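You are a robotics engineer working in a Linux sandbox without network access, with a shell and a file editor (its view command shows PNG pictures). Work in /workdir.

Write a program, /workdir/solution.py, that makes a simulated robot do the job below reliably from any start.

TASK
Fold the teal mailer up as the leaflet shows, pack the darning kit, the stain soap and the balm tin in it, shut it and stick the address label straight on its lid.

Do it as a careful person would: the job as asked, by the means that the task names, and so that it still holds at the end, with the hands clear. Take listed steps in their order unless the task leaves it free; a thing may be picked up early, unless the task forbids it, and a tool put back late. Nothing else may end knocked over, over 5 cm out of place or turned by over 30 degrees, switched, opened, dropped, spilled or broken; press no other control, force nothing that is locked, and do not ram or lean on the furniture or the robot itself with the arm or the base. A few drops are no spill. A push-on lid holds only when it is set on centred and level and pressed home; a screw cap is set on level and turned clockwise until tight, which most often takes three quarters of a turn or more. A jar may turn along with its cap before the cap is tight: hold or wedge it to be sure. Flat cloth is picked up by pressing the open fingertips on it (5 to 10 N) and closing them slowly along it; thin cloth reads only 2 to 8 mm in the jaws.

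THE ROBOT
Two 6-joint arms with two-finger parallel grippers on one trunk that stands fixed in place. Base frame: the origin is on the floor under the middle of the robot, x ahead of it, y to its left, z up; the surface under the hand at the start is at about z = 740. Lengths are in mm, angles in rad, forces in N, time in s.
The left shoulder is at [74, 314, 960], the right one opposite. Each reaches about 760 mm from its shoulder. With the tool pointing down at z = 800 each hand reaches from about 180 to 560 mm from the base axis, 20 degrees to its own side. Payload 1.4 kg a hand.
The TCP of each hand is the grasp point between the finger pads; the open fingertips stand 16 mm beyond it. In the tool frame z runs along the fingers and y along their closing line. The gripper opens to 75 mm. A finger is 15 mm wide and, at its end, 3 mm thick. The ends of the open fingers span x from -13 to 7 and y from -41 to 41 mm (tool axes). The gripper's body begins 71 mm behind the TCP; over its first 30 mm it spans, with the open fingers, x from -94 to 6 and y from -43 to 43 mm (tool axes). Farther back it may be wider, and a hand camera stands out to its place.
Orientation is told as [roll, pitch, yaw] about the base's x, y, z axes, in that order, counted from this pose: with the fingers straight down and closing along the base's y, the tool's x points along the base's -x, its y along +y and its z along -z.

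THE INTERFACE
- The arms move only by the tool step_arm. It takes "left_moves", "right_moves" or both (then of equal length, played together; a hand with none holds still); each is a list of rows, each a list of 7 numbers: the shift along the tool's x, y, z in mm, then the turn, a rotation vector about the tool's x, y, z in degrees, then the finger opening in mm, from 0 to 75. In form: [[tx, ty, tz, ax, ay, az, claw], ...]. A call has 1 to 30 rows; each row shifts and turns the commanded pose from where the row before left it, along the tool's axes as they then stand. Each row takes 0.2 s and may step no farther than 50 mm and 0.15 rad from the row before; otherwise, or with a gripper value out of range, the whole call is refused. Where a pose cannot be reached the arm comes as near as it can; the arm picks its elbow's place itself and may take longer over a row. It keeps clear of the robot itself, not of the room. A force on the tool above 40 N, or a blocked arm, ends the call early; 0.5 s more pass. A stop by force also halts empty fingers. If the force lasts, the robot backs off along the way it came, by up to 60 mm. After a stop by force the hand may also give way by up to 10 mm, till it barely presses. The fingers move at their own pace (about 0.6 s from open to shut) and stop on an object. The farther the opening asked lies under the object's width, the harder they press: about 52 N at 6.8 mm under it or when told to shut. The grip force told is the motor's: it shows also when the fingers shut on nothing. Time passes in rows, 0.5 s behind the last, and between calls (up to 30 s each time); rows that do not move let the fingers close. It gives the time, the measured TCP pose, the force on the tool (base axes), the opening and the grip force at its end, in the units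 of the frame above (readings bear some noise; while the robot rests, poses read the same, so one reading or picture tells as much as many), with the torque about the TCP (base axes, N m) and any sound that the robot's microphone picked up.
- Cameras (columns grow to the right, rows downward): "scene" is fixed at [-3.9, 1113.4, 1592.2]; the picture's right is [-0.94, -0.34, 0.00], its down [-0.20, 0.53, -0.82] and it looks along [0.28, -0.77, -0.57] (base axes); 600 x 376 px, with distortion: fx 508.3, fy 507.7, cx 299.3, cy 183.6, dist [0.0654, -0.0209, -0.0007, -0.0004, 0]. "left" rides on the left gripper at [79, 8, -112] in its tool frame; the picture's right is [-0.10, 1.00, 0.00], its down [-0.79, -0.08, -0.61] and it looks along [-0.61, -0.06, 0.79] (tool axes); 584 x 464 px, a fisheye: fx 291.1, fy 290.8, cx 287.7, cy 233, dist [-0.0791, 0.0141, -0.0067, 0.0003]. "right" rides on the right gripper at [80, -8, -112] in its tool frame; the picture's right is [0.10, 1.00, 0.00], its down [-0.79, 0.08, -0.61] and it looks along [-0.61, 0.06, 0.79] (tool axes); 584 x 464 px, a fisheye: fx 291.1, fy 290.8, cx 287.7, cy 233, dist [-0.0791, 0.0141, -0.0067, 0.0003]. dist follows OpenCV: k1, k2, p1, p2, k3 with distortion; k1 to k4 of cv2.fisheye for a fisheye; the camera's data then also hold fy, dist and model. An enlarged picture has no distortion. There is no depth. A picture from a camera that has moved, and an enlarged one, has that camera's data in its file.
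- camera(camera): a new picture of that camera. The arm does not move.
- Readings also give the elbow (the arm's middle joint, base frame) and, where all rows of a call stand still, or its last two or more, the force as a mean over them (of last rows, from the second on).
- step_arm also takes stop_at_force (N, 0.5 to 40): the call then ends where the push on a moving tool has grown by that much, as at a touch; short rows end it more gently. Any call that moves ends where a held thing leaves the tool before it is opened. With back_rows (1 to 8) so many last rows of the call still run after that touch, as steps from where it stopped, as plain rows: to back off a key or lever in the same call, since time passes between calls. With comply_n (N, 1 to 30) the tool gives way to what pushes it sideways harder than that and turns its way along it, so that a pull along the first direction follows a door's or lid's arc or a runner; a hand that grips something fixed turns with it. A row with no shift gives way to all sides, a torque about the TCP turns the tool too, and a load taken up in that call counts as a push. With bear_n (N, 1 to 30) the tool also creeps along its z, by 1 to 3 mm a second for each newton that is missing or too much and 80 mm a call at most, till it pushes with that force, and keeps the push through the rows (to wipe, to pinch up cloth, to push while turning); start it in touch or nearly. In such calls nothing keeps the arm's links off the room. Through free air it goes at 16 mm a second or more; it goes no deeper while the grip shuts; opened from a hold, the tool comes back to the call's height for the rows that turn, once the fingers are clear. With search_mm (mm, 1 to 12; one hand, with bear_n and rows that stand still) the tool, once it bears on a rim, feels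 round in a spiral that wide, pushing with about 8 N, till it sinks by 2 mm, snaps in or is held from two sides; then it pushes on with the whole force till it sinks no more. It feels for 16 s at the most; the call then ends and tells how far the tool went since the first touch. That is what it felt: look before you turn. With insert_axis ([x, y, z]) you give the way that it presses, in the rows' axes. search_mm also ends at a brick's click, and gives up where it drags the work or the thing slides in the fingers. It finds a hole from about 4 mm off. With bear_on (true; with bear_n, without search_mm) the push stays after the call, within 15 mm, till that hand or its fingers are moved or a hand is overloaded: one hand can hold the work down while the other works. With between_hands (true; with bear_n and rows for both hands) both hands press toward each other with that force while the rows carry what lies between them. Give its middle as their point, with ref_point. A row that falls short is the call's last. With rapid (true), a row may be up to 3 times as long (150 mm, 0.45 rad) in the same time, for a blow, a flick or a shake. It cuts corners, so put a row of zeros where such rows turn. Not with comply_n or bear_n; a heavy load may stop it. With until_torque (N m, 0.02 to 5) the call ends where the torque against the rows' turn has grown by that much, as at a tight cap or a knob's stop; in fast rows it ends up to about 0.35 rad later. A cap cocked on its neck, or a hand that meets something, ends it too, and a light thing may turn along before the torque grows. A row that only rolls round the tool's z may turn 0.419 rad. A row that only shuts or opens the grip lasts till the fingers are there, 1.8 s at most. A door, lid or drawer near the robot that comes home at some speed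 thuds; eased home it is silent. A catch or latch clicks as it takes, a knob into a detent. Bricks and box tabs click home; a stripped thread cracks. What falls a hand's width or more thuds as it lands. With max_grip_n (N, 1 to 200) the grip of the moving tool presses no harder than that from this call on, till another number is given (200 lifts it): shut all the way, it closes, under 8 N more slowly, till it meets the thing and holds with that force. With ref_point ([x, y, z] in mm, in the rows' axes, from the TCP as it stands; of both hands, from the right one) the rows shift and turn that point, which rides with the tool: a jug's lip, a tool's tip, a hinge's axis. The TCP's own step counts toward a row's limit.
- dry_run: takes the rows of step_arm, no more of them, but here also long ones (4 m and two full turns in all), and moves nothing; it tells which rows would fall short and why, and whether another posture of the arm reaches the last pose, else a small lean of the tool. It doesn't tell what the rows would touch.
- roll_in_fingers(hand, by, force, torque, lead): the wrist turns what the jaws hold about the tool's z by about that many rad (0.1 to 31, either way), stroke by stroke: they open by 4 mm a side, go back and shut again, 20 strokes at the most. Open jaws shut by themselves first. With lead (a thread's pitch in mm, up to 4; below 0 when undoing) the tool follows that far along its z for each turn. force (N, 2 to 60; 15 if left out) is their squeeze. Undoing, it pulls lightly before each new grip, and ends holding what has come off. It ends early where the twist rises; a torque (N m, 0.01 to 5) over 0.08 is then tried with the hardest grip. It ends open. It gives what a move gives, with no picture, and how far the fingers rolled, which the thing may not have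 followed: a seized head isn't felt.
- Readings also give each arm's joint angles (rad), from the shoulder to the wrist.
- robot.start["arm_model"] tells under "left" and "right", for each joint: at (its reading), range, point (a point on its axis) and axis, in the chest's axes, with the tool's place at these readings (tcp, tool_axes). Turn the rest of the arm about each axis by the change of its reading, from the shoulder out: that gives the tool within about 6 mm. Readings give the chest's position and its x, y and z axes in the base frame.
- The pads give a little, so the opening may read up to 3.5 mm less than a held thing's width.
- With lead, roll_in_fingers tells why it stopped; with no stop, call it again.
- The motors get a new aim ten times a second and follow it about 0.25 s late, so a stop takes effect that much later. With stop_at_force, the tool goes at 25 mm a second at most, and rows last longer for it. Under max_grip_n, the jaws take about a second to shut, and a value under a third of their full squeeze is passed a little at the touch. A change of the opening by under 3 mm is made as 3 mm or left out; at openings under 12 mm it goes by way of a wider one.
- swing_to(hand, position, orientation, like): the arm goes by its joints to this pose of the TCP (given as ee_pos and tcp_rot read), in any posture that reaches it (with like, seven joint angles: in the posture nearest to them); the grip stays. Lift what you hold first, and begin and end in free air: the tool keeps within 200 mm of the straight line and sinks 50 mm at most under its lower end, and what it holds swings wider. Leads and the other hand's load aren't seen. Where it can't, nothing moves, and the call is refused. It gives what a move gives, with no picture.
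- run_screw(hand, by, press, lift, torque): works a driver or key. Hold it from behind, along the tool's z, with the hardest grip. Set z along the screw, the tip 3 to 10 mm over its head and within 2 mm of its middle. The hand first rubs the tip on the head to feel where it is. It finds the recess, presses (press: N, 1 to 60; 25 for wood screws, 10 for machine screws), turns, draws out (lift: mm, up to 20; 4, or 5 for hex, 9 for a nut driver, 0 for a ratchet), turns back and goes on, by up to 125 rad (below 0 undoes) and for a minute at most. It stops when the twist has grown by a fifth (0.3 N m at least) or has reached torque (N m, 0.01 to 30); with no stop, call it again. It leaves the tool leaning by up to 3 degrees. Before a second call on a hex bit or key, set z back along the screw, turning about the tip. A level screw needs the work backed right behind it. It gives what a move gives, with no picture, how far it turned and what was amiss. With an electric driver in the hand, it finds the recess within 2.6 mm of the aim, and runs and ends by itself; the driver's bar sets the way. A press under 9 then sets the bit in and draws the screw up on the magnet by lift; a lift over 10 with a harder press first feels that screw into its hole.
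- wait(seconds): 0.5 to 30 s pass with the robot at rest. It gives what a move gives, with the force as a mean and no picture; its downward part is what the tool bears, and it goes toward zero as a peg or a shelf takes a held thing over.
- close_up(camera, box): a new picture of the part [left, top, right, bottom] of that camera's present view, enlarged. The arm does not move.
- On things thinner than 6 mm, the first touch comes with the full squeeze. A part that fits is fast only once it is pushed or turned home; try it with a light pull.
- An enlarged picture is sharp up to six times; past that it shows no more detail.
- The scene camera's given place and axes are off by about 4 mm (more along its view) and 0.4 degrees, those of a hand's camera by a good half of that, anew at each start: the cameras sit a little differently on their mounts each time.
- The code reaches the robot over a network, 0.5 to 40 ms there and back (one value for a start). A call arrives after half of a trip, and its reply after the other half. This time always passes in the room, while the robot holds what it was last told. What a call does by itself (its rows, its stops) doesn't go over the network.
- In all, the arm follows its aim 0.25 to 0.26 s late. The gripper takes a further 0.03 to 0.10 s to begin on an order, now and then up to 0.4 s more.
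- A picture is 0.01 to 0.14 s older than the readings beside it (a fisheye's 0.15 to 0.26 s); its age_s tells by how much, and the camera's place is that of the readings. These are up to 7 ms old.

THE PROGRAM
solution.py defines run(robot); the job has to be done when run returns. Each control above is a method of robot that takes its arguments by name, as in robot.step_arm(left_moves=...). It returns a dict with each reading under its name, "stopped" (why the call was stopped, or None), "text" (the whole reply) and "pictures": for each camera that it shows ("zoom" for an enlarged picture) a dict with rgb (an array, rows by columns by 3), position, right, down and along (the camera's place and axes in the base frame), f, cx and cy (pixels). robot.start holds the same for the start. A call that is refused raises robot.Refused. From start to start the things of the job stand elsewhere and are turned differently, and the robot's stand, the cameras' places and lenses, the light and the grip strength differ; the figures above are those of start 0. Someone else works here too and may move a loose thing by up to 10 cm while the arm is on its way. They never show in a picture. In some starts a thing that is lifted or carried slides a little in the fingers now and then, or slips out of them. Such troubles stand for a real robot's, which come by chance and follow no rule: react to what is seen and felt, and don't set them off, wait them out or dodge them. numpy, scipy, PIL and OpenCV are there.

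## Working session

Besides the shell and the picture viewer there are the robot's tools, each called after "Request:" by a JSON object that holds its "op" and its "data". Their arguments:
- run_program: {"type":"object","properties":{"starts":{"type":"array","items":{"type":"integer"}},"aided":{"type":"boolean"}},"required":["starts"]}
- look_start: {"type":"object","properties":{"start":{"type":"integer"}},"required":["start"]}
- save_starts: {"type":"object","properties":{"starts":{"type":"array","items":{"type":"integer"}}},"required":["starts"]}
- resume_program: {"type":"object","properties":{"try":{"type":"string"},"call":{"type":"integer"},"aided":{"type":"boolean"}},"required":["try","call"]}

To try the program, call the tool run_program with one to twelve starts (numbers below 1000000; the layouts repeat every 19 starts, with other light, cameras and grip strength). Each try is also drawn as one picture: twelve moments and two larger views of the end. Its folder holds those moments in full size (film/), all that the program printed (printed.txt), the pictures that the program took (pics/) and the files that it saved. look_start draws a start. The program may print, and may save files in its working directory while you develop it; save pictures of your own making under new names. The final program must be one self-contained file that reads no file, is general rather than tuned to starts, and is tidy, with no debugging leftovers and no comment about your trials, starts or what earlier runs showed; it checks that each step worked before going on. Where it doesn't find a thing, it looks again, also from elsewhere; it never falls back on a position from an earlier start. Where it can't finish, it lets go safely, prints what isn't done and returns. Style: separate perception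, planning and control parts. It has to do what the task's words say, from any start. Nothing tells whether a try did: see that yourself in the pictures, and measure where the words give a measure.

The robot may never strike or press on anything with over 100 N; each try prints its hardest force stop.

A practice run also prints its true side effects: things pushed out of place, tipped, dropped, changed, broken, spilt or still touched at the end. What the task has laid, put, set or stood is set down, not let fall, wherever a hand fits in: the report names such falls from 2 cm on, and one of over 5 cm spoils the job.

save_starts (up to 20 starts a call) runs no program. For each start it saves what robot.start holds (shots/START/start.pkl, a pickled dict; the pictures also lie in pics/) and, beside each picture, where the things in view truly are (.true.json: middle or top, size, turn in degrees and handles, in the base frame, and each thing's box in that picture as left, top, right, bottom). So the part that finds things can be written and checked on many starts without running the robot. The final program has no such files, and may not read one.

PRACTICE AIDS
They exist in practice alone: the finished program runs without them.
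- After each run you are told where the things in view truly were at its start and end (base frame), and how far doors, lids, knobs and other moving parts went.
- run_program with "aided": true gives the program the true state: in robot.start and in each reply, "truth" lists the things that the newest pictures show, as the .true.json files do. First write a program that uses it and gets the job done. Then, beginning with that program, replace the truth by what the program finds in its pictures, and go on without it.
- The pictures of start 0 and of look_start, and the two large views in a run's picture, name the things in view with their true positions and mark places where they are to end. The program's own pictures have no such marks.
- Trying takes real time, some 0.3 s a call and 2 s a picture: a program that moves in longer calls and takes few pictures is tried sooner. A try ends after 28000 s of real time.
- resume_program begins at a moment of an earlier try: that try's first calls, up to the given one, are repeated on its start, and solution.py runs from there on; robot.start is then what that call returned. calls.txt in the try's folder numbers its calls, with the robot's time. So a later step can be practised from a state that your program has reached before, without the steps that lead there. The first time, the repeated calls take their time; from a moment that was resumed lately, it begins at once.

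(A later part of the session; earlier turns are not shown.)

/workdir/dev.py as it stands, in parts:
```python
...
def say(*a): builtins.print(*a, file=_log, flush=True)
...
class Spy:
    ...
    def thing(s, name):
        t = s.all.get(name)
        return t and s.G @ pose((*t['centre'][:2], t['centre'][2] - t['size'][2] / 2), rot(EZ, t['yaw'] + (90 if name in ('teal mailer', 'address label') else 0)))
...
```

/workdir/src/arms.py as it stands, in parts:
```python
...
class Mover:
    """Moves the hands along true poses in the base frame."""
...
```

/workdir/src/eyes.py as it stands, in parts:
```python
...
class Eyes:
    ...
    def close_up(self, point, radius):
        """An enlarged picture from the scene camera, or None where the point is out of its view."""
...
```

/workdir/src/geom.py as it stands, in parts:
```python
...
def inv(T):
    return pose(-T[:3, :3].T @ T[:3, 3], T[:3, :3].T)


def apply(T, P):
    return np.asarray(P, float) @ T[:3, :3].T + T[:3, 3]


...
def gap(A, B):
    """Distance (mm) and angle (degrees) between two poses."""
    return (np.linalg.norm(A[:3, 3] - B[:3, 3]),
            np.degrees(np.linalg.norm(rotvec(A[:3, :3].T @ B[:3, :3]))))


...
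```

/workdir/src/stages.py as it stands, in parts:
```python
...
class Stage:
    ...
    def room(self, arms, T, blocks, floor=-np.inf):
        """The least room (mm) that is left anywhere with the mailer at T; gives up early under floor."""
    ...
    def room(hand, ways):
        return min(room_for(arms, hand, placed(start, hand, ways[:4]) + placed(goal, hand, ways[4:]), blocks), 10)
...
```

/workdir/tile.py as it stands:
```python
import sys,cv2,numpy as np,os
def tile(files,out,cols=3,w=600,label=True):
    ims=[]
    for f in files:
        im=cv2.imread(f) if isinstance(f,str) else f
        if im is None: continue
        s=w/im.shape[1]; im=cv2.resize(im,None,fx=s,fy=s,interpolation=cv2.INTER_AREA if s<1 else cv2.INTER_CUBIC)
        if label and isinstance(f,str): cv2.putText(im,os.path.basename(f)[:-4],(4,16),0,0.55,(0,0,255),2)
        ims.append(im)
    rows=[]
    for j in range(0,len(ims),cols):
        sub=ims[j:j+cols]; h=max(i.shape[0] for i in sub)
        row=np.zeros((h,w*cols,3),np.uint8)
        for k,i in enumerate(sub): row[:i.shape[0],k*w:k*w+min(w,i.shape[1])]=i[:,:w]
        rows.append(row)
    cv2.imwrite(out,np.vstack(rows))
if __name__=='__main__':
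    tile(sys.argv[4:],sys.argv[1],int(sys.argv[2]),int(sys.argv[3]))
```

Request:
{"op": "run_program", "data": {"starts": [150], "aided": true}}

```text
start 150: the program ran to its end; ended at 968 s after 464 calls; force stops 1, the hardest at 61 N; side effects: cp label is still touched; cp balm was dropped, not set down; balm tin was let fall 8 cm into its place; picture: runs/158_start150/film.png
truly, at the start (base frame, mm): teal mailer middle [261.0, 33.0, 741.0], turned -65.0 degrees; darning kit middle [353.0, 478.0, 748.0], turned -140.0 degrees; teal mailer inside top [265.0, 34.0, 743.0], turned -65.0 degrees; stain soap middle [351.0, 321.0, 748.0], turned 84.0 degrees; balm tin middle [426.0, 351.0, 748.0], turned -6.0 degrees; address label middle [428.0, -316.0, 815.0], turned -58.0 degrees; teal mailer right outer wall middle [321.0, -91.0, 741.0], turned to 0.0 degrees (shut 90.0, open 0.0); teal mailer front wall middle [173.0, -9.0, 741.0], turned to 0.0 degrees (shut 90.0, open 0.0); teal mailer right front ear middle [230.0, -125.0, 741.0], turned to -0.0 degrees (shut 90.0, open 0.0); teal mailer right wall top middle [337.0, -125.0, 741.0], turned to 0.0 degrees (shut 90.0, open 0.0); teal mailer back wall middle [350.0, 75.0, 741.0], turned to -0.0 degrees (shut 90.0, open 0.0); teal mailer right back ear middle [404.0, -42.0, 741.0], turned to 0.0 degrees (shut 90.0, open 0.0); teal mailer right inner wall middle [353.0, -158.0, 741.0], turned to 0.0 degrees (shut 90.0, open 0.0); teal mailer left outer wall middle [202.0, 157.0, 741.0], turned to 0.0 degrees (shut 90.0, open 0.0); teal mailer right lid wing middle [488.0, 11.0, 741.0], turned to 0.0 degrees (shut 90.0, open 0.0); teal mailer lid middle [437.0, 116.0, 741.0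], turned to -0.0 degrees (shut 90.0, open 0.0)
truly, at the end (base frame, mm): address label middle [276.0, -404.0, 914.0], turned 0.0 degrees; teal mailer left wall top middle [355.0, 204.0, 809.0], turned to 90.9 degrees (shut 90.0, open 0.0); teal mailer left outer wall middle [355.0, 208.0, 776.0], turned to 89.6 degrees (shut 90.0, open 0.0); teal mailer left inner wall middle [356.0, 201.0, 776.0], turned to 88.5 degrees (shut 90.0, open 0.0); teal mailer left lid wing middle [358.0, 181.0, 788.0], turned to 128.3 degrees (shut 90.0, open 0.0); label feeder middle [460.0, -295.0, 777.0], turned -58.0 degrees; teal mailer lid middle [368.0, 105.0, 808.0], turned to 90.6 degrees (shut 90.0, open 0.0); teal mailer tuck flap middle [307.0, 98.0, 776.0], turned to 89.0 degrees (shut 90.0, open 0.0); teal mailer front wall middle [303.0, 97.0, 775.0], turned to 89.4 degrees (shut 90.0, open 0.0); teal mailer back wall middle [430.0, 113.0, 776.0], turned to 90.8 degrees (shut 90.0, open 0.0); teal mailer right lid wing middle [378.0, 18.0, 783.0], turned to 100.5 degrees (shut 90.0, open 0.0); teal mailer right wall top middle [380.0, 6.0, 809.0], turned to 91.7 degrees (shut 90.0, open 0.0); teal mailer right inner wall middle [379.0, 9.0, 776.0], turned to 87.7 degrees (shut 90.0, open 0.0); teal mailer right front ear middle [344.0, 1.0, 775.0], turned to 89.6 degrees (shut 90.0, open 0.0); teal mailer right outer wall middle [380.0, 2.0, 776.0], turned to 89.6 degrees (shut 90.0, open 0.0)
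truly, parts that move: teal mailer right outer wall turns from 90 (shut) to 0 (open) degrees: 0 at the start, 0 to 90.3 on the way, 89.6 at the end; teal mailer front wall turns from 90 (shut) to 0 (open) degrees: 0 at the start, 0 to 89.5 on the way, 89.4 at the end; teal mailer right front ear turns from 90 (shut) to 0 (open) degrees: -0 at the start, -4.3 to 150.3 on the way, 89.6 at the end; teal mailer right wall top turns from 90 (shut) to 0 (open) degrees: 0 at the start, 0 to 98.1 on the way, 91.7 at the end; teal mailer back wall turns from 90 (shut) to 0 (open) degrees: -0 at the start, -0 to 161.9 on the way, 90.8 at the end; teal mailer right back ear turns from 90 (shut) to 0 (open) degrees: 0 at the start, -77.5 to 159.3 on the way, 89.7 at the end; teal mailer right inner wall turns from 90 (shut) to 0 (open) degrees: 0 at the start, 0 to 103.5 on the way, 87.7 at the end; teal mailer left outer wall turns from 90 (shut) to 0 (open) degrees: 0 at the start, -0.1 to 90.4 on the way, 89.6 at the end
```

```bash
cd /workdir && cp final_v7.py solution.py; d=$(ls -d runs/*_start150 | tail -1); echo $d; sed -n '/== 19/,$p' $d/log.txt | cut -c1-260; grep "^far\|calib" $d/log.txt | cut -c1-200; ls $d/solid* $d/lid* | tail -14
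```

```text
runs/158_start150
== 19 stick_label call 380 t=831 TRUE 391,33,-2 t0 F89 B91 L91 T88 lw130 lo90 lt91 li88 rw103 rt92
  label c385 misfit 8.3 (array([-0. , -2.7,  0. ]), array([0. , 0. , 1.5]), array([ 419., -314.,  815.]), np.float64(33.6)) true [(array([ 422., -314.,  816.]), np.float64(32.4), 0)] fit_solid:57<pick_label:2720<stick_label
  label c389 misfit 4.5 (array([-1.7, -2.2,  0. ]), array([0., 0., 2.]), array([ 419., -314.,  815.]), np.float64(34.2)) true [(array([ 422., -314.,  816.]), np.float64(32.4), 0)] fit_solid:57<pick_label:2720<stick_label
  label c393 misfit 4.7 (array([-1.2, -1.5,  0. ]), array([0. , 0. , 1.5]), array([ 419., -314.,  815.]), np.float64(33.9)) true [(array([ 422., -314.,  816.]), np.float64(32.4), 0)] fit_solid:57<pick_label:2720<stick_label
  label c397 misfit 8.4 (array([-1.2, -2.1,  0. ]), array([0. , 0. , 1.6]), array([ 419., -314.,  815.]), np.float64(34.0)) true [(array([ 422., -314.,  816.]), np.float64(32.4), 0)] fit_solid:57<pick_label:2720<stick_label
   weak c403 v1 sup 0.21 [1.4 7.9 0.8]
   weak c405 v1 sup 0.09 [1.3 8.  1. ]
   weak c405 v1 sup 0.66 [0.5 0.4 0.3]
   weak c407 v2 sup 0.18 [0.6 1.1 0.4]
   weak c407 v2 sup 0.72 [0.4 0.3 0.2]
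   weak c409 v3 sup 0.22 [0.5 1.  0.4]
  fit39 c409 v3 sup 0.83 n530 err [-3.3 -0.2 -0.6] -0  15<inspect:2067<label_in_hand:2749<s
   weak c413 v1 sup 0.68 [0.6 0.5 0.4]
  fit40 c413 v1 sup 0.68 n85 err [-3.3 -1.4 -0.6] -1  15<label_in_hand:2751<stick_label:27
  label c413 onlid misfit 2.4 (array([ 8.7, -6.5, -1.4]), array([-3. ,  0.8, -2.9])) eye [-19.  38. 312.] true in box [  8.  -8. 134.] 28.0 46
   weak c417 v1 sup 0.76 [0.6 0.5 0.4]
  fit41 c417 v1 sup 0.76 n117 err [-2.2 -1.2 -1.3] -2  15<label_in_hand:2751<stick_label:27
  label c417 onlid misfit 2.5 (array([13.7, -7.7, -1.2]), array([-7.3,  1.9,  0.2])) eye [-82.   9. 311.] true in box [  4.  -9. 130.] 8.0 47
  fit42 c421 v1 sup 0.86 n107 err [-1.6 -1.5 -1.3] -2  15<label_in_hand:2751<stick_label:27
  label c421 onlid misfit 2.6 (array([ 9.6, -7.9, -1.2]), array([-4.6,  1.1, -2.2])) eye [ -4.  38. 324.] true in box [  3. -10. 128.] -3.0 47
== 20 smooth_label call 429 t=923 TRUE 359,107,7 t0 B91 L91 lbe90 lw128 lt91 rbe90 rw100 ro90 rt92 ri88
  fit43 c456 v1 sup 0.87 n229 err [-1.2 -0.4 -1.1] -0  15<inspect:2067<smooth_label:2795<_r
  label c456 onlid misfit inf None eye [-91.   8. 271.] true in box [-152. -494.  174.] 82.0 90
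FAIL Trouble('the label does not lie straight on the lid') [('smooth_label', 2800)] call 457 TRUE 359,107,7 t0 F89 B91 L91 T89 lbe90 lw128 lo90 lt91 li88
calib 21 worst [0.8 0.9 0.9] gauge [-6.7  4.5  0.5] 0
far 113 label [-1.4  3.9 -0.5] 0 | [-1.   2.5  0. ] -0 | [ 4.2 -2.7  0. ] 11 | [-1.6 -1.8  0. ] 1
runs/158_start150/solid264.pkl
runs/158_start150/solid275.pkl
runs/158_start150/solid281.pkl
runs/158_start150/solid287.pkl
runs/158_start150/solid290.pkl
runs/158_start150/solid302.pkl
runs/158_start150/solid383.pkl
runs/158_start150/solid385.pkl
runs/158_start150/solid387.pkl
runs/158_start150/solid389.pkl
runs/158_start150/solid391.pkl
runs/158_start150/solid393.pkl
runs/158_start150/solid395.pkl
runs/158_start150/solid397.pkl
```

```bash
cd /workdir; sed -n '/== 15/,/== 19/p' runs/158_start150/log.txt | cut -c1-230; cat src/packing.py
```

```text
== 15 pack call 236 t=523 TRUE 413,153,10 t0 lfe90 lbe90 lo90 lt94 li87 rfe90 ro90 rt92 ri87
  fit19 c243 v1 sup 0.92 n227 err [-0.3 -2.7 -0.1] -1 L0~1/-0 15<inspect:2067<look_into_box:2538<p
  item darning kit moved 1 err [-1.1  1.9  0. ] -1
  fit20 c250 v1 sup 0.77 n216 err [-0.1 -1.8 -0.8] -1 L1~1/-0 15<approach:2078<pack_item:2576<pack
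  fit21 c256 v1 sup 0.89 n230 err [ 0.2 -0.7 -0.4] -0 L0~1/-0 15<inspect:2067<look_into_box:2538<p
  fit22 c262 v1 sup 0.91 n228 err [-0.2 -0.5  0. ] -0 L1~1/-0 15<inspect:2067<look_into_box:2538<s
  item stain soap moved 4 err [-0.4 -4.6  0. ] -1
  fit23 c269 v1 sup 0.95 n242 err [-0.4 -0.8 -1. ] -1 L1~1/-0 15<approach:2078<pack_item:2576<pack
  fit24 c275 v1 sup 0.80 n126 err [ 4.5 -1.3  0.2] -1 L3~1/-0 15<inspect:2067<look_into_box:2538<p
  fit25 c281 v1 sup 0.83 n139 err [ 3.5 -1.4 -0.2] -2 L2~1/-0 15<inspect:2067<look_into_box:2538<s
  fit26 c287 v1 sup 0.84 n135 err [ 3.4 -0.4 -0.2] -2 L1~1/-0 15<inspect:2067<look_into_box:2538<s
  item balm tin moved 2 err [ 4.2 -1.7  0. ] 12
  fit27 c295 v1 sup 0.87 n178 err [0.1 0.4 0.1] 0 L1~1/-0 15<approach:2078<pack_item:2576<pack
   STOP call 296 stopped in row 4 (left hand): the held thing left the tool;  [0.8, -0.9, -0.8] [-0.4, 0.3, 0.1] 0.1 45.6 [] _move:43<put:2475<pack_item:2577<pack:2588<_run_code:88<_run_module_as
== 16 crease_tuck call 303 t=661 TRUE 403,101,-9 t0 F89 lo90 lt93 li87 rfe90 ro90 rt92 ri87
  fit28 c305 v1 sup 0.96 n249 err [-0.6  0.3  0.2] -0 B89~1/89 L-0~2/-0 15<inspect:2067<hold_wall:2400<creas
  fit29 c307 v1 sup 0.92 n279 err [-1.2  0.1 -0.5] -1  15<approach:2078<hold_wall:2401<crea
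  pinch left 8.7 True
  fit30 c313 v1 sup 0.90 n169 err [ 3.1  0.1 -0.3] -2 L1~1/? T-0~4/0 15<inspect:2067<inspect_held:2301<in
   STOP call 316 stopped in row 9 (right hand): the held thing left the tool; [0.4, 0.3, -0.4] [0.0, -0.2, 0.1] 59.3 3.1 [] _move:43<follow:2009<twist:2620<crease_tuck:2632<_run_code:88<_run_mod
   weak c321 v1 sup 0.74 [0.4 0.5 0.3]
  fit31 c323 v2 sup 0.94 n553 err [ 1.2 -3.1  0.6] -2 L-1~0/-0 T53~1/? 15<inspect:2067<inspect_held:2301<in
== 17 fold_wings call 326 t=705 TRUE 404,9,1 t0 F89 B89 lfe90 lbe90 lw-8 lo90 lt92 li88 ri87
  fit32 c328 v1 sup 0.87 n195 err [1.8 0.2 0.1] -2 L0~1/-1 rw-1~2/0 15<inspect:2067<inspect_held:2301<in
  fit33 c335 v1 sup 0.92 n224 err [-0.9 -1.1  0.1] -0 L-0~1/? rw51~2/46 15<inspect:2067<inspect_held:2301<in
  fit34 c342 v1 sup 0.94 n229 err [-1.   0.1 -0.1] -1 L-2~0/-0 lw-0~3/-8 15<inspect:2067<inspect_lid:2611<twi
  fit35 c349 v1 sup 0.90 n227 err [-0.9  0.2 -0.1] -1 L-2~0/-0 lw47~2/45 15<inspect:2067<inspect_lid:2611<twi
== 18 shut_lid call 354 t=777 TRUE 395,17,0 t0 B90 T45 lw103 lt91 rbe90 rw172 ro90 rt92 ri87
  fit36 c358 v1 sup 0.84 n183 err [-5.4 -2.6 -1.3] -1 L43~0/42 T45~2/45 15<inspect:2067<shut_lid:2676<_run_c
   STOP call 362 stopped in row 5 (left hand): the held thing left the tool;  [0.3, -0.2, 1.5] [0.7, -0.3, -0.1] 1.1 59.3 [] _move:43<shut_lid:2682<_run_code:88<_run_module_as_main:203
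  fit37 c366 v1 sup 0.95 n263 err [ 0.5 -1.5 -0.1] -1 L45~0/42 T107~2/112 15<inspect:2067<tighten_knee:2665<sh
   weak c371 v1 sup 0.73 [0.5 0.5 0.3]
  fit38 c373 v2 sup 0.89 n394 err [-3.  -1.7 -1.5] -1 L86~0/84 15<inspect:2067<press_lid:2692<shut_
== 19 stick_label call 380 t=831 TRUE 391,33,-2 t0 F89 B91 L91 T88 lw130 lo90 lt91 li88 rw103 rt92
import numpy as np
from survey import *
from folding import *

ANY_LEAN = (20, 0, 35, 48, -15)


class Packer(Surveyor, Folder):
    """Handles the three items, with the left hand."""

    def obstacles(self, name):
        flat = self.fold('back') < 20
        return self.room.fixed() + self.room.loose(name) + ([] if flat else self.room.mailer.blocks())

    def grip_for(self, name, leans):
        return best_grip(self.mover.arms, name, self.room.items[name], leans, self.obstacles(name))

    def look_at_item(self, name, view=None):
        """Updates an item's pose from the view, else from above it, else by a search; gives how far off it was."""
        before = self.room.items[name]
        T, misfit = (None, np.inf) if view is None else fit_solid([view], name, before)
        if misfit > 3:
            T, misfit = fit_solid([self.view_from('left', before[:3, 3], (260, 360), (50, 90))], name, before)
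        T = T if misfit < 4 else self.search('left', name)
        turn = 0 if name == 'balm tin' else wrap(heading(T) - heading(before), 180)
        self.room.items[name] = pose(T[:3, 3], rot(EZ, heading(before) + turn))
        return np.hypot(*gap(before, self.room.items[name]))

    def holds(self, name):
        return -7 < self.mover['left'].width - ITEMS[name][1] < 5

    def take(self, name, leans):
        """Picks an item up; gives the hand's lean, or None where none of the leans will do."""
        wide = ITEMS[name][1] + 22
        for attempt in range(6):
            grip = self.grip_for(name, leans)
            if grip is None:
                return None
            lean, yaw = grip
            self.travel('left', self.room.items[name] @ item_way(lean, 65, yaw=yaw).T, wide, rest=2)
            above = self.mover['left'].aim
            if self.look_at_item(name, self.eyes.take('left')) > 12 or self.mover['left'].aim is not above:
                continue
            down = placed(self.room.items[name], 'left', [item_way(lean, z, yaw=yaw) for z in (30, 0)])
            self.mover.go('left', down, speed=80, rest=1)
            self.mover.go('left', Way(opening=0), rest=6, max_grip_n=14)
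            self.mover.go('left', [down[0], above], speed=80, rest=1)
            if self.holds(name):
                self.room.taken = name, lean, self.room.items.pop(name) @ pose(R=rot(EZ, yaw))
                return lean
            self.mover.go('left', [down[1], Way(opening=wide), above], speed=80)
        raise Trouble(f'the {name} cannot be picked up')

    def still_holds(self, name):
        """Where the item has slipped out of the jaws, finds it again."""
        if self.holds(name):
            return True
        self.room.taken = None
        self.mover.go('left', Way(opening=60))
        self.room.items[name] = self.search('left', name)
        return False

    def put(self, name, lean, T, height):
        """Sets the held item down at T from above, and lifts the jaws off it; tells whether it got there."""
        self.mover.go('left', T @ item_way(lean, height).T, rest=1)
        if not self.still_holds(name):
            return False
        self.mover.go('left', placed(T, 'left', [item_way(lean, 20), item_way(lean, -2)]), speed=60, rest=2)
        self.mover.go('left', Way(opening=ITEMS[name][1] + 9), rest=2)
        self.room.items[name], self.room.taken = levelled(T), None
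        self.mover.go('left', placed(T, 'left', [item_way(lean, 24), item_way(lean, height)]), speed=60)
        return True

    def put_back(self):
        """Returns an item that is in the hand to where it was taken from."""
        if self.room.taken is not None:
            name, lean, T = self.room.taken
            self.travel('left', T @ item_way(lean, 50).T, margin=20)
            self.put(name, lean, T, 50)

    def rake(self, name):
        """Draws an item that lies too far off nearer."""
        T, arms = self.room.items[name], self.mover.arms
        out = (T[:3, 3] - arms['left'].chain.point[0]) * (1, 1, 0)
        options = []
        for turn, size in ((0, ITEMS[name][0]), (90, ITEMS[name][1]), (180, ITEMS[name][0]), (270, ITEMS[name][1])):
            frame = T @ pose(R=rot(EZ, turn))
            if frame[:3, 0] @ unit(out) > 0.5:
                options += [placed(frame, 'left', rake_ways(size / 2, lean)) for lean in (36, 44, 52)]
        blocks = self.room.fixed()
        ways = max(options, key=lambda ways: min(room_for(arms, 'left', ways, blocks), 12))
        if np.linalg.norm(out) < 400 or room_for(arms, 'left', ways, blocks) < 0:
            raise Trouble(f'the {name} is out of reach')
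        self.travel('left', ways[0].T, ways[0].opening)
        self.mover.go('left', ways[1:], speed=60)
        self.room.items[name] = shifted(T, ways[2].T[:3, 3] - ways[1].T[:3, 3])
        self.look_at_item(name)

    def park(self, name, busy):
        """Lays an item on a free spot, clear of the busy balls, from where it is easy to pack."""
        for attempt in range(5):
            lean = self.take(name, ANY_LEAN)
            if lean is None:
                self.rake(name)
                continue
            spot = parking_spot(self.mover.arms, self.room, name, lean, busy, self.obstacles(name))
            self.travel('left', spot @ item_way(lean, 50).T, margin=20)
            if self.put(name, lean, spot, 50):
                return
        raise Trouble(f'the {name} cannot be moved aside')

    def make_room(self):
        """Plans where the mailer lies for each stage, and moves the items that would be in the way or hard to pack."""
        self.places, busy = plan_places(self.mover.arms, self.room)
        for name in sorted(ITEMS, key=lambda name: self.grip_for(name, ANY_LEAN) is None):
            if self.room.distance(name, busy) < 12 or self.grip_for(name, PACKING[name][1]) is None:
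                self.park(name, busy)
        self.mover.go('left', Way(), max_grip_n=200)

    def in_box(self, name):
        """Where an item lies in the box; None while it is outside."""
        place = apply(inv(self.room.mailer.T), self.room.items[name][:3, 3])
        return place if (np.abs(place[:2]) < (62, 94)).all() else None

    def look_into_box(self):
        """Finds the box anew, and the items that should be in it."""
        packed, before = [name for name in self.room.items if self.in_box(name) is not None], self.room.mailer.T
        views = self.inspect('left', {'lid': 4}, slopes=(70, 88)).views
        for name in packed:
            expected = self.room.mailer.T @ inv(before) @ self.room.items[name]
            T, misfit = fit_solid(views, name, expected, 70, partly=True)
            self.room.items[name] = T if misfit < 8 else self.search('left', name)

    def shove_aside(self, name):
        """Pushes a packed item toward its wall, as far as the lid's wing allows."""
        width = ITEMS[name][1]
        for attempt in range(2):
            place = self.in_box(name)
            if place is None or not 10 < abs(place[1]) < CLEAR_OF_WINGS - width / 2 - 5:
                return
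            ways = shove_ways(*place[:2], width)
            self.reach('left', ways[:2])
            self.follow('left', ways[2:4], speed=40, rest=2)
            self.follow('left', ways[4:], speed=80)
            shoved = pose((0, np.sign(place[1]) * (CLEAR_OF_WINGS - width / 2), CARD))
            self.room.items[name] = self.room.mailer.T @ shoved
            self.look_into_box()

    def place_in_box(self, name):
        """Where to set an item down; the tin goes in the middle between the other two."""
        spot, others = PACKING[name][0], {other: self.in_box(other) for other in PACKING if other != name}
        if name == 'balm tin' and all(place is not None for place in others.values()):
            edges = [place[1] - np.sign(place[1]) * ITEMS[other][1] / 2 for other, place in others.items()]
            spot = shifted(spot, (0, np.clip(np.mean(edges), -14, 8) - spot[1, 3], 0))
        return spot

    def pack_item(self, name):
        for attempt in range(6):
            if self.in_box(name) is not None:
                return
            lean = self.take(name, PACKING[name][1])
            if lean is None:
                self.park(name, STAGES['pack'].balls(self.mover.arms, self.room.mailer.T))
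                continue
            spot = self.place_in_box(name)
            self.approach({'left': Way(shifted(spot @ item_way(lean, 100).T, (-10, 90, 0)))}, {'lid': 4}, margin=20)
            if self.put(name, lean, self.room.mailer.T @ spot, 90):
                self.look_into_box()
        raise Trouble(f'the {name} cannot be packed')

    def pack(self):
        self.rest('right')
        self.carry('left', 'pack', 2)
        self.follow('left', [Way(push=NO_PUSH), Way(opening=40)])
        self.follow('left', wall_hold_way(105))
        self.look_into_box()
        for name in PACKING:
            self.pack_item(name)
            if name != 'balm tin':
                self.shove_aside(name)
        self.room.items.clear()
        self.mover.go('left', Way(), max_grip_n=200)
```

```bash
cd /workdir && ls runs/158_start150/pics/*.png | sed 's/.*\///' | tail -48 | tr '\n' ' '
```

```text
253_right.png 263_right.png 283_left.png 285_left.png 291_left.png 297_left.png 303_left.png 306_left.png 311_left.png 317_left.png 324_left.png 330_left.png 333_left.png 339_left.png 344_left.png 346_left.png 349_left.png 351_left.png 357_right.png 366_right.png 368_right.png 373_right.png 381_right.png 388_left.png 396_left.png 405_left.png 414_right.png 419_left.png 421_left.png 431_right.png 434_right.png 436_right.png 438_right.png 440_right.png 442_right.png 444_right.png 446_right.png 452_left.png 454_left.png 456_left.png 458_left.png 463_left.png 467_left.png 471_left.png 507_left.png 509_zoom.png 510_left.png 511_right.png 
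```

```bash
cd /workdir && grep -n "STOP" runs/158_start150/log.txt | grep -v "left the tool" | cut -c1-330; grep -n "== [1-5] " runs/158_start150/log.txt | cut -c1-100; cd runs/158_start150/pics; python3 /workdir/tile.py /tmp/t158.png 4 380 344_left.png 346_left.png 349_left.png 446_right.png 463_left.png 471_left.png 509_zoom.png 511_right.png; cd /workdir; grep -n "^PACKING" -B3 -A32 src/plans.py; grep -n "^def best_grip" -A22 src/stages.py; grep -n "def search" -A32 src/survey.py
```

```text
4:== 1 make_room call 53 t=85 TRUE 253,34,25 t0 
11:== 2 drag_blank call 84 t=156 TRUE 253,34,25 t0 
15:== 3 grip_lid call 94 t=173 TRUE 289,23,15 t0 
19:== 4 crease_back_wall call 115 t=220 TRUE 289,13,12 t0 B80 L10 lw5
22:== 5 raise_front_wall call 132 t=268 TRUE 406,41,31 t0 B104 lbe-44 lw3
301-
302-LID_TOP = 70.0
303-# In the order of packing: where the item is set down in the box, and the hand's leans that fit in there.
304:PACKING = {'darning kit': (pose((0, 30, CARD)), (27, 23, 32)),
305-           'stain soap': (pose((0, -26, CARD)), (27, 23, 32)),
306-           'balm tin': (pose((8, -4, CARD + 4), rot(EZ, -70) @ rot(EX, 10)), (20, 16, 25))}
307-CLEAR_OF_WINGS = 75.0
308-
309-
310-def item_way(lean, z, opening=None, yaw=0.0):
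311-    """The jaws across an item, in the item's frame, with the item z above its place."""
312-    return Way(tip_at((0, 0, z + 3 + 7 * abs(sind(lean))), rot(EZ, yaw) @ slanted(lean)), opening)
313-
314-
315-def shove_ways(x, y, width):
316-    """The shut fingertips go down beside an item that lies at (x, y) in the box, and push it toward its wall."""
317-    start, end = abs(y) - width / 2 - 15, CLEAR_OF_WINGS - width - 4
318-    points = (start, 90), (start, 30), (start, CARD + 2), (end, CARD + 2), (end - 10, 12), (end - 14, 90)
319-    return [Way(tip_at((np.clip(x + 6, -3, 14), np.sign(y) * p, z), slanted(27)), 0) for p, z in points]
320-
321-
322-def rake_ways(size, lean):
323-    """The parted fingertips go down behind an item and draw it nearer; x runs away from the arm."""
324-    points = (size + 22, 60), (size + 22, 6), (size - 95, 6), (size - 75, 50)
325-    return [Way(tip_at((x, 0, z), slanted(lean)), 26) for x, z in points]
326-
327-
328-LABEL_BITE = 14.0
329-LAY_PITCH = 40.0
330-LABEL_ON_LID = pose((2, 0, LID_TOP - 1))
331-
332-
333-def label_way(grip, inside, z, opening=None):
334-    """The fingertips so far inside the label's near end, in the label's frame; grip is (pitch, turn, camera's side)."""
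335-    pitch, turn, side = grip
336-    R = rot(EY, pitch) @ rot(EZ, turn) @ tool_axes(EX, side * EY)
200:def best_grip(arms, name, T, leans, blocks):
201-    """The lean and yaw of the left hand that suit an item at T best, or None."""
202-    turns = range(0, 360, 15) if name == 'balm tin' else (0, 180, 14, -14, 166, 194)
203-    best = 0, None
204-    for rank, lean in enumerate(leans):
205-        for yaw in turns:
206-            ways = placed(T, 'left', [item_way(lean, z, ITEMS[name][1] + 22, yaw) for z in (0, 65)])
207-            room = room_for(arms, 'left', ways, blocks)
208-            merit = min(room, 20) + 20 - 2 * rank - (0 if name == 'balm tin' else abs(wrap(yaw, 180)) / 2)
209-            if room > 0 and merit > best[0]:
210-                best = merit, (lean, yaw)
211-    return best[1]
212-
213-
214-def best_label_grip(arms, room):
215-    """The right hand's grip on the label that leaves most room, both at the feeder and over the lid."""
216-    lid = room.mailer.T @ LABEL_ON_LID
217-
218-    def merit(grip):
219-        pick = room_for(arms, 'right', placed(room.label, 'left', flat(*pick_label_ways(grip))), [TABLE_TOP])
220-        lay = room_for(arms, 'right', placed(lid, 'left', flat(*lay_label_ways(grip))), room.fixed())
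221-        return min(pick, lay, 20) - abs(grip[0] - 47) / 10 - abs(grip[1] + 10) / 10
222-
62:    def search(self, hand, name, views=()):
63-        """Finds an item or the label: in the given views, or else in new ones from all over that side of the table."""
64-        for spot in [None] * bool(views) + [(430, 350), (300, 480), (580, 400), (420, 560), (400, 100), (400, -150)]:
65-            try:
66-                if spot is not None:
67-                    views = [self.view_from(hand, vec(spot[0], SIDE[hand] * spot[1], TABLE), (330, 420), (55, 90))]
68-                T = self.confirm(hand, name, views)
69-            except Trouble:
70-                continue
71-            if T is not None:
72-                return T
73-        raise Trouble(f'the {name} is not to be seen')
74-
75-    def survey(self):
76-        room = self.room
77-        room.mailer = Mailer(self.find_blank())
78-        room.far = apply(room.mailer.T, (316, 0, 0))[0] + 30
79-        views = self.calibrate()
80-        self.eyes.learn_table(views, room.mailer.T)
81-        room.table = bare_table(views)
82-        room.near, room.far = room.mailer.T[0, 3] - 120, leaflet_foot(room.table, room.mailer.T)
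83-        room.place_label(self.search('right', 'label', views))
84-        for name in ITEMS:
85-            room.items[name] = self.search('left', name, views)
```

View /tmp/t158.png

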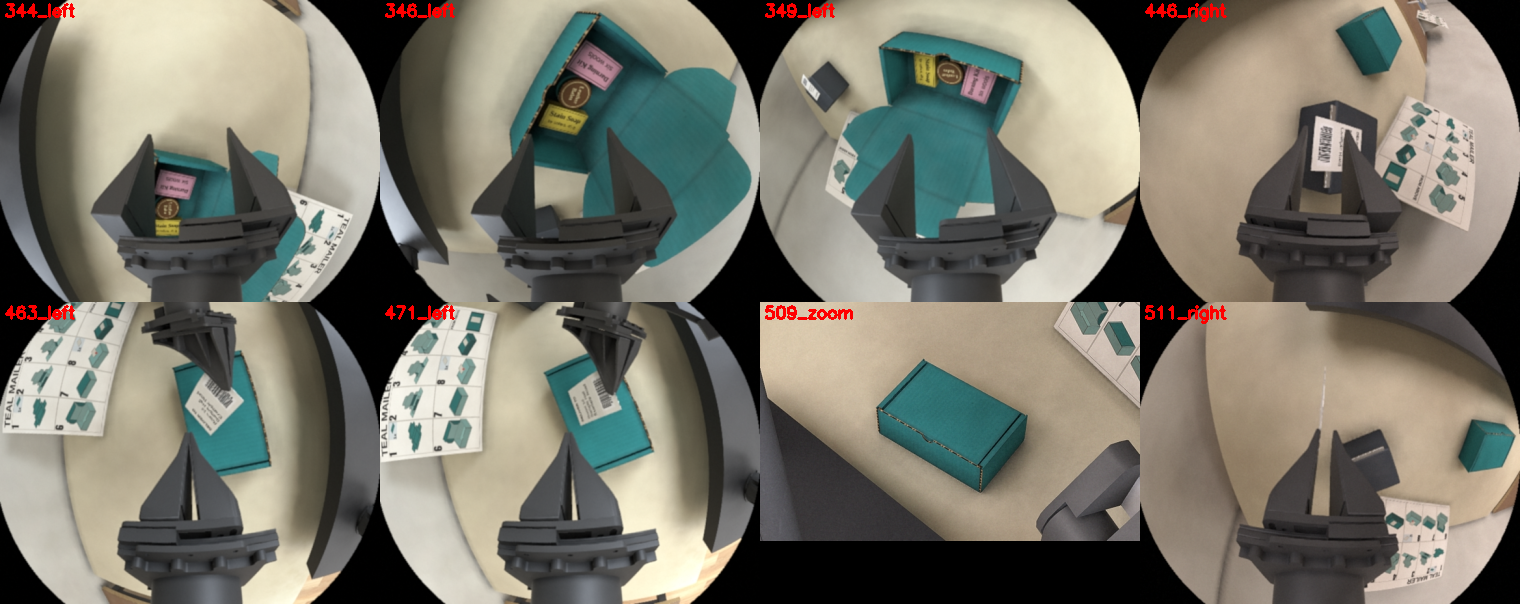

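```bash
cd /workdir && grep -c STOP runs/158_start150/log.txt; grep "STOP" runs/158_start150/log.txt | cut -c1-175 | head -4; sed -n '/def call/,/return r/p' dev.py | cut -c1-260; cat > /tmp/x.py <<'E'
_mv0 = Mover.move
def _move2(s, paths, *a, **k):
    try: _mv0(s, paths, *a, **k)
    finally:
        st = [f for f in traceback.extract_stack() if f.name in ('stick_label', 'lay_label')]
        if st and SPY.job.room.label is None:
            U = inv(SPY.thing('teal mailer')); t = SPY.all['address label']
            say('    c%d' % SPY.calls, *['%s tip%s lag%s w%.1f' % (h[0], np.round(apply(U @ s[h].pose, (0, 0, 16))), np.round(apply(U @ s[h].pose, (0, 0, 16)) - apply(U @ s[h].aim, (0, 0, 16))), s[h].width) for h in paths], 'label', apply(U @ SPY.G, t['centre']).round(), t['tilt'])
            if 1: SPY.job.eyes.close_up(apply(SPY.job.room.mailer.T, (0, 0, 70)), 110)
Mover.move = _move2
E
python3 build.py dev
```

```text
4
   STOP call 69 stopped in row 6 (left hand): the held thing left the tool;  [0.1, -0.7, -1.2] [1.5, -0.4, 0.4] 0.0 45.4 [] _move:43<take:2457<park:2512<make_room:2527<_run_co
   STOP call 296 stopped in row 4 (left hand): the held thing left the tool;  [0.8, -0.9, -0.8] [-0.4, 0.3, 0.1] 0.1 45.6 [] _move:43<put:2475<pack_item:2577<pack:2588<_run_co
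   STOP call 316 stopped in row 9 (right hand): the held thing left the tool; [0.4, 0.3, -0.4] [0.0, -0.2, 0.1] 59.3 3.1 [] _move:43<follow:2009<twist:2620<crease_tuck:2632<_r
   STOP call 362 stopped in row 5 (left hand): the held thing left the tool;  [0.3, -0.2, 1.5] [0.7, -0.3, -0.1] 1.1 59.3 [] _move:43<shut_lid:2682<_run_code:88<_run_module_as
        def call(**k):
            r = getattr(s.robot, name)(**k); s.calls += 1; s.note(r)
            if name == 'step_arm':
                s.key, s.kcall, s.last = _key(r), s.calls, r
                bad = [l for l in r['text'].split('\n') if 'out of reach' in l]
                if r['stopped'] or bad: say('   STOP call', s.calls, (r['stopped'] or '')[:60], r['left_wrist_force'], r['right_wrist_force'], r['left_grasp_force'], r['right_grasp_force'], [b[:200] for b in bad], _where())
                for l in r['text'].split('\n'):
                    if l.startswith('heard'): say('   ', l, _where())
            return r
2925 lines
```

Request:
{"op": "resume_program", "data": {"try": "158_start150", "call": 380, "aided": true}}

```text
start 150: the program ran to its end; ended at 967 s after 85 calls; force stops 1, the hardest at 61 N; side effects: cp balm was dropped, not set down; balm tin was let fall 8 cm into its place; picture: runs/159_start150/film.png
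truly, at the start (base frame, mm): teal mailer middle [261.0, 33.0, 741.0], turned -65.0 degrees; darning kit middle [353.0, 478.0, 748.0], turned -140.0 degrees; teal mailer inside top [265.0, 34.0, 743.0], turned -65.0 degrees; stain soap middle [351.0, 321.0, 748.0], turned 84.0 degrees; balm tin middle [426.0, 351.0, 748.0], turned -6.0 degrees; address label middle [428.0, -316.0, 815.0], turned -58.0 degrees; teal mailer right outer wall middle [321.0, -91.0, 741.0], turned to 0.0 degrees (shut 90.0, open 0.0); teal mailer front wall middle [173.0, -9.0, 741.0], turned to 0.0 degrees (shut 90.0, open 0.0); teal mailer right front ear middle [230.0, -125.0, 741.0], turned to -0.0 degrees (shut 90.0, open 0.0); teal mailer right wall top middle [337.0, -125.0, 741.0], turned to 0.0 degrees (shut 90.0, open 0.0); teal mailer back wall middle [350.0, 75.0, 741.0], turned to -0.0 degrees (shut 90.0, open 0.0); teal mailer right back ear middle [404.0, -42.0, 741.0], turned to 0.0 degrees (shut 90.0, open 0.0); teal mailer right inner wall middle [353.0, -158.0, 741.0], turned to 0.0 degrees (shut 90.0, open 0.0); teal mailer left outer wall middle [202.0, 157.0, 741.0], turned to 0.0 degrees (shut 90.0, open 0.0); teal mailer right lid wing middle [488.0, 11.0, 741.0], turned to 0.0 degrees (shut 90.0, open 0.0); teal mailer lid middle [437.0, 116.0, 741.0], turned to -0.0 degrees (shut 90.0, open 0.0)
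truly, at the end (base frame, mm): teal mailer middle [363.0, 105.0, 741.0], turned -83.0 degrees; address label middle [370.0, 95.0, 810.0], turned -86.0 degrees; teal mailer left wall top middle [351.0, 205.0, 809.0], turned to 90.9 degrees (shut 90.0, open 0.0); teal mailer left outer wall middle [351.0, 208.0, 776.0], turned to 89.6 degrees (shut 90.0, open 0.0); teal mailer left front ear middle [316.0, 200.0, 775.0], turned to 89.6 degrees (shut 90.0, open 0.0); teal mailer left inner wall middle [352.0, 201.0, 776.0], turned to 88.5 degrees (shut 90.0, open 0.0); teal mailer left lid wing middle [354.0, 181.0, 788.0], turned to 127.9 degrees (shut 90.0, open 0.0); label feeder middle [460.0, -295.0, 777.0], turned -58.0 degrees; teal mailer lid middle [364.0, 105.0, 808.0], turned to 90.5 degrees (shut 90.0, open 0.0); teal mailer tuck flap middle [302.0, 98.0, 776.0], turned to 89.2 degrees (shut 90.0, open 0.0); teal mailer front wall middle [299.0, 97.0, 775.0], turned to 89.3 degrees (shut 90.0, open 0.0); teal mailer back wall middle [426.0, 113.0, 776.0], turned to 90.8 degrees (shut 90.0, open 0.0); teal mailer right lid wing middle [374.0, 18.0, 783.0], turned to 100.6 degrees (shut 90.0, open 0.0); teal mailer right wall top middle [375.0, 6.0, 809.0], turned to 91.7 degrees (shut 90.0, open 0.0); teal mailer right inner wall middle [375.0, 9.0, 776.0], turned to 87.7 degrees (shut 90.0, open 0.0); teal mailer right outer wall middle [376.0, 2.0, 776.0], turned to 89.6 degrees (shut 90.0, open 0.0)
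truly, parts that move: teal mailer right outer wall turns from 90 (shut) to 0 (open) degrees: 0 at the start, 0 to 90.3 on the way, 89.6 at the end; teal mailer front wall turns from 90 (shut) to 0 (open) degrees: 0 at the start, 0 to 89.5 on the way, 89.3 at the end; teal mailer right front ear turns from 90 (shut) to 0 (open) degrees: -0 at the start, -4.3 to 150.3 on the way, 89.6 at the end; teal mailer right wall top turns from 90 (shut) to 0 (open) degrees: 0 at the start, 0 to 98.1 on the way, 91.7 at the end; teal mailer back wall turns from 90 (shut) to 0 (open) degrees: -0 at the start, -0 to 161.9 on the way, 90.8 at the end; teal mailer right back ear turns from 90 (shut) to 0 (open) degrees: 0 at the start, -77.5 to 159.3 on the way, 90 at the end; teal mailer right inner wall turns from 90 (shut) to 0 (open) degrees: 0 at the start, 0 to 103.5 on the way, 87.7 at the end; teal mailer left outer wall turns from 90 (shut) to 0 (open) degrees: 0 at the start, -0.1 to 90.4 on the way, 89.6 at the end
```

```bash
cd /workdir && cp final_v7.py solution.py; d=$(ls -d runs/*_start150 | tail -1); echo $d; grep -v "weak\|fit_solid" $d/log.txt | cut -c1-170
```

```text
runs/159_start150
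== 19 stick_label call 380 t=831 TRUE 391,33,-2 t0 F89 B91 L91 T88 lw130 lo90 lt91 li88 rw103 rt92
  fit1 c409 v3 sup 0.83 n526 err [-2.  -0.1 -1. ] -1  15<inspect:2067<label_in_hand:2749<s
  fit2 c413 v1 sup 0.71 n82 err [-2.8 -1.  -1. ] -1  15<label_in_hand:2751<stick_label:27
  label c413 onlid misfit 2.5 (array([ 7.1, -5.9, -1.2]), array([-3.7,  1.2, -2.3])) eye [-18.  37. 312.] true in box [  7.  -6. 132.] 29.0 47
  fit3 c417 v1 sup 0.79 n126 err [-2.7 -0.9 -1.2] -1  15<label_in_hand:2751<stick_label:27
  label c417 onlid misfit 2.2 (array([10.2, -7.6, -0.4]), array([-6.3,  0.6,  1. ])) eye [-70.  -8. 317.] true in box [  3.  -9. 130.] 8.0 46
  fit4 c421 v1 sup 0.90 n109 err [-1.2 -1.4 -1.3] -2  15<label_in_hand:2751<stick_label:27
  label c421 onlid misfit 2.5 (array([ 9.1, -7.5, -1.1]), array([-4.4,  1.7, -2.3])) eye [ -5.  39. 323.] true in box [  2. -10. 128.] -1.0 47
    c423 r tip[ -8.   1. 158.] lag[-1.  2.  0.] w0.3 label [ 15.  -7. 136.] 44
    c425 r tip[-23.   0.  87.] lag[ 7.  2. 11.] w0.3 label [  9. -10.  84.] 12
    c427 l tip[ 64. -38. 120.] lag[ 36. -41.  53.] w0.0 label [  9. -10.  84.] 14
    c429 r tip[-21.   1.  94.] lag[12.  3. 18.] w10.0 label [  9. -11.  86.] 19
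    c431 r tip[-42.  -4. 110.] lag[ 3.  1. -3.] w10.3 label [  6. -11.  70.] 1
    c433 l tip[ 73. -31. 168.] lag[ 30. -37.  60.] w0.0 label [  6. -11.  70.] 1
== 20 smooth_label call 435 t=921 TRUE 355,107,7 t0 B91 L90 T89 lbe90 lw128 lt91 rw101 ro90 rt92 ri88
  fit5 c464 v2 sup 0.79 n334 err [-1.8 -0.  -0.7] -0  15<inspect:2067<smooth_label:2795<_r
  label c464 onlid misfit 0.4 (array([  5.8, -11.2,  -0.7]), array([ 0. ,  0. , -3.1])) eye [ -9. 130. 320.] true in box [  6. -11.  70.] -3.0 1
== END call 465 t=967 cpu 13 TRUE 355,107,7 t0 F89 L90 T89 lfe90 lbe90 lw128 lo90 lt91 li88
```

```bash
cd /workdir && python3 tile.py /tmp/t159.png 4 380 $(ls runs/159_start150/pics/*zoom.png | head -5 | sed -n '1p;2p;3p;5p'); awk '$1>=421 && $1<=435 {printf "%s:%s:%s ", $1,$2,substr($4,1,4)}' runs/159_start150/calls.txt; cat src/body.py | sed -n 1,140p
```

```text
421:903.6:came 422:904.8:step 423:905.7:step 424:905.8:clos 425:909.1:step 426:909.2:clos 427:911.9:step 428:912.0:clos 429:913.1:step 430:913.1:clos 431:915.5:step 432:915.5:clos 433:917.1:step 434:917.1:clos 435:921.3:step import numpy as np
from geom import *

BEAM = (pose((55, 0, 821)), vec(106, 428, 26))
POST = (pose((-50, 0, 1200)), vec(55, 55, 400))
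TABLE_TOP = (pose((600, 0, TABLE - 100)), vec(700, 1200, 100))
FINGER = np.array([(0, 10, 6), (-7, -2, 8), (1, -2, 6)]
                  + [(x, z, t / 2) for z, back, t in ((-15, -30, 10), (-28, -46, 13), (-42, -66, 17), (-58, -90, 22))
                     for x in np.linspace(7 - t / 2, back + t / 2, (7 - back) // t + 1)])
PALM = np.array([(x, y, -86, 16) for x in (-80, -56, -32, -9) for y in (-28, 0, 28)]
                + [(-44, 0, z, 31) for z in (-100, -120, -143, -166)]
                + [(25, 0, -100, 6), (50, 0, -106, 8), (79, 0, -112, 20)], float)
FINGER_BALLS, HAND_BALLS = 2 * len(FINGER), 2 * len(FINGER) + len(PALM)
UPPER_ARM_BALLS = 6


def hand_balls(opening):
    """Balls (x, y, z, radius) that cover the hand, in the tool's frame."""
    x, z, r = FINGER.T
    y = opening / 2 + r * np.where(z > -10, 0.3, 0.85)
    return np.vstack([np.c_[x, y, z, r], np.c_[x, -y, z, r], PALM])


def arm_balls(arm, q, opening, calibrated=True):
    """Balls that cover the hand and arm for a stack of postures: as they truly are, or as the robot reckons."""
    calibration = arm.calibration * calibrated
    T, P, A = arm.chain.frames(np.atleast_2d(q) + np.radians(calibration[:6]))
    hand = hand_balls(opening)
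    hand_centres = hand[:, :3] @ T[:, :3, :3].transpose(0, 2, 1) + T[:, None, :3, 3]
    wrist = T[:, :3, :3] @ vec(-44, 0, -166) + T[:, :3, 3]
    motor = A[:, 4] * np.sign(A[0, 4] @ np.cross(A[0, 3], P[0, 3] - wrist[0]))
    links = ([(wrist + motor * s, 31) for s in (38, 68)]
             + [(wrist + (P[:, 3] - wrist) * s, 34) for s in (0.5, 1)]
             + [(P[:, 3] + (P[:, 2] - P[:, 3]) * s, 36) for s in np.linspace(0.14, 1, 7)]
             + [(P[:, 2] + (P[:, 1] - P[:, 2]) * s, 40) for s in np.linspace(0, 0.9, UPPER_ARM_BALLS)])
    centres = np.concatenate([hand_centres, np.stack([c for c, _ in links], 1)], 1)
    radii = np.r_[hand[:, 3], [r for _, r in links]]
    return np.concatenate([apply(arm.foot(calibration), centres),
                           np.broadcast_to(radii[:, None], centres.shape[:2] + (1,))], -1)


def clear_of_blocks(balls, blocks):
    """For each posture, the least distance of its balls from any of the blocks."""
    least = np.full(len(balls), np.inf)
    for T, half in blocks:
        p = np.abs((balls[..., :3] - T[:3, 3]) @ T[:3, :3]) - half
        outside = np.maximum(p, 0)
        d = np.sqrt((outside * outside).sum(-1)) + np.minimum(p.max(-1), 0) - balls[..., 3]
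        least = np.minimum(least, d.min(-1))
    return least


def clear_of_balls(balls, others):
    """For each posture, the least distance of its balls from those of the other arm."""
    a, b = balls[..., :3], others[..., :3]
    square = (a * a).sum(-1)[:, :, None] + (b * b).sum(-1)[:, None] - 2 * a @ b.transpose(0, 2, 1)
    return (np.sqrt(np.maximum(square, 0)) - balls[:, :, None, 3] - others[:, None, :, 3]).min((1, 2))


def clear_of_robot(arm, q, opening):
    """Room (mm) that the motors' aims leave to the joint limits, a stretched elbow, the stand and the upper arm."""
    lower, upper = np.split(arm_balls(arm, q, opening, calibrated=False), [-UPPER_ARM_BALLS], 1)
    return np.min([60 * np.minimum(arm.chain.margin(q), q[:, 2] - 0.4) + 6, clear_of_blocks(lower, [BEAM, POST]) - 8,
                   clear_of_balls(lower[:, :HAND_BALLS], upper) - 14], 0)


def taken_up(arm, q, aim, opening):
    """Balls round an arm where it is and where its motors aim; the robot keeps the other arm off the latter."""
    reckoned = arm_balls(arm, aim, opening, calibrated=False)[:, FINGER_BALLS:]
    return np.concatenate([arm_balls(arm, q, opening), reckoned], 1)


class Router:
    """Finds ways through free air, as straight lines in the joints."""

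    def __init__(self, arm, opening, other_balls, blocks):
        self.arm, self.opening, self.others, self.blocks = arm, opening, other_balls, blocks + [TABLE_TOP]
        self.wanted = None

    def clearance(self, q):
        q = np.atleast_2d(q)
        balls = arm_balls(self.arm, q, self.opening)
        return np.min([clear_of_blocks(balls, self.blocks), clear_of_robot(self.arm, q, self.opening) + 6,
                       clear_of_balls(balls, self.others) - 10], 0)

    def distance(self, a, b):
        return np.linalg.norm((a - b) * (450, 450, 350, 220, 180, 110))

    def is_free(self, a, b, ends):
        """Whether the line keeps its distance, which may shrink toward the ends of the way."""
        q = np.linspace(a, b, 2 + int(self.distance(a, b) / 18))
        wanted = np.full(len(q), self.wanted)
        for end, room in ends:
            wanted = np.minimum(wanted, [room - 3 + 0.08 * self.distance(p, end) for p in q])
        return (self.clearance(q) >= wanted).all()

    def route(self, start, goal, extra=0.0):
        """Postures from start to goal, the goal included, with extra room; two trees grow toward each other."""
        self.wanted = 22.0 + extra
        ends = [(q, self.clearance(q)[0]) for q in (start, goal)]
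        if self.is_free(start, goal, ends):
            return [goal]
        random = np.random.default_rng(0)
        trees = [[[start]], [[goal]]]
        for k in range(900):
            grown, facing = trees[k % 2], trees[1 - k % 2]
            path = grown[int(random.integers(len(grown))) if k % 4 > 1 else 0]
            T = self.arm.true_at(path[-1])
            step = random.normal(size=3) * 60 + (0, 0, 50) - T[:3, 2] * random.uniform(0, 90)
            q = self.arm.posture(shifted(T, step) @ pose(R=exp_rot(random.normal(size=3) * 0.25)))
            if q is None:
                continue
            q += (facing[0][0] - q) * random.uniform(0, 0.5) * (k % 3 == 0)
            if self.clearance(q)[0] < self.wanted or not self.is_free(path[-1], q, ends):
                continue
            grown.append(path + [q])
            for other in sorted(facing, key=lambda p: self.distance(p[-1], q) + 60 * len(p))[:3]:
                if self.is_free(q, other[-1], ends):
                    joined = grown[-1] + other[::-1]
                    return self.shortened(joined[::-1] if k % 2 else joined, ends)
        raise Trouble(f'the {self.arm.name} arm finds no free way')

    def shortened(self, path, ends):
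        kept, i = [], 0
        while i < len(path) - 1:
            i = next(j for j in range(len(path) - 1, i, -1) if j == i + 1 or self.is_free(path[i], path[j], ends))
            kept.append(path[i])
        return kept
```

View /tmp/t159.png

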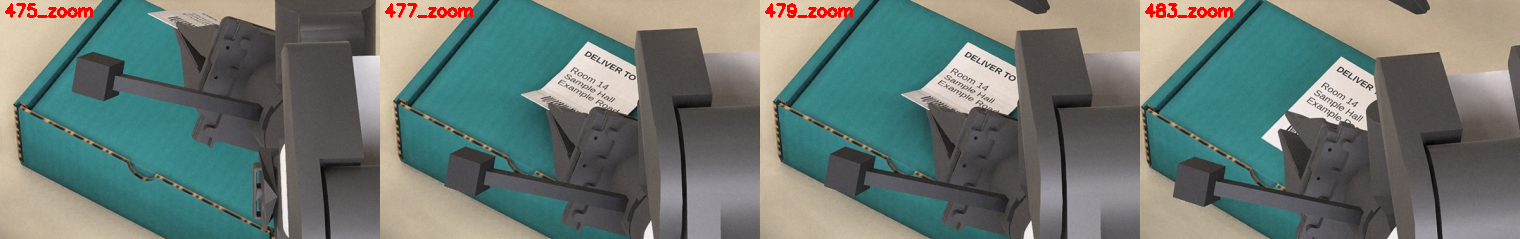

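```bash
cd /workdir && cat > /tmp/x.py <<'E'
_tk = Mover.send; _L = [0]
def _send3(s, rows, options):
    reply, poses = _tk(s, rows, options)
    for h in rows:
        g = gap(poses[h][-1], s[h].read)
        if h == 'left' or g[0] > 12:
            say('    c%d %s lag %.0f %.0f' % (SPY.calls, h[0], *g), np.round(rows[h][-1][0], 2), np.round(s[h].q, 2), np.round(reply[h + '_wrist_force']))
            if g[0] > 30 and not _L[0]:
                _L[0] = 1; say('\n'.join(reply['text'].split('\n')[17:])[:900])
    return reply, poses
Mover.send = _send3
np.set_printoptions(precision=2)
LAST = 19
E
python3 build.py dev
```

```text
2925 lines
```

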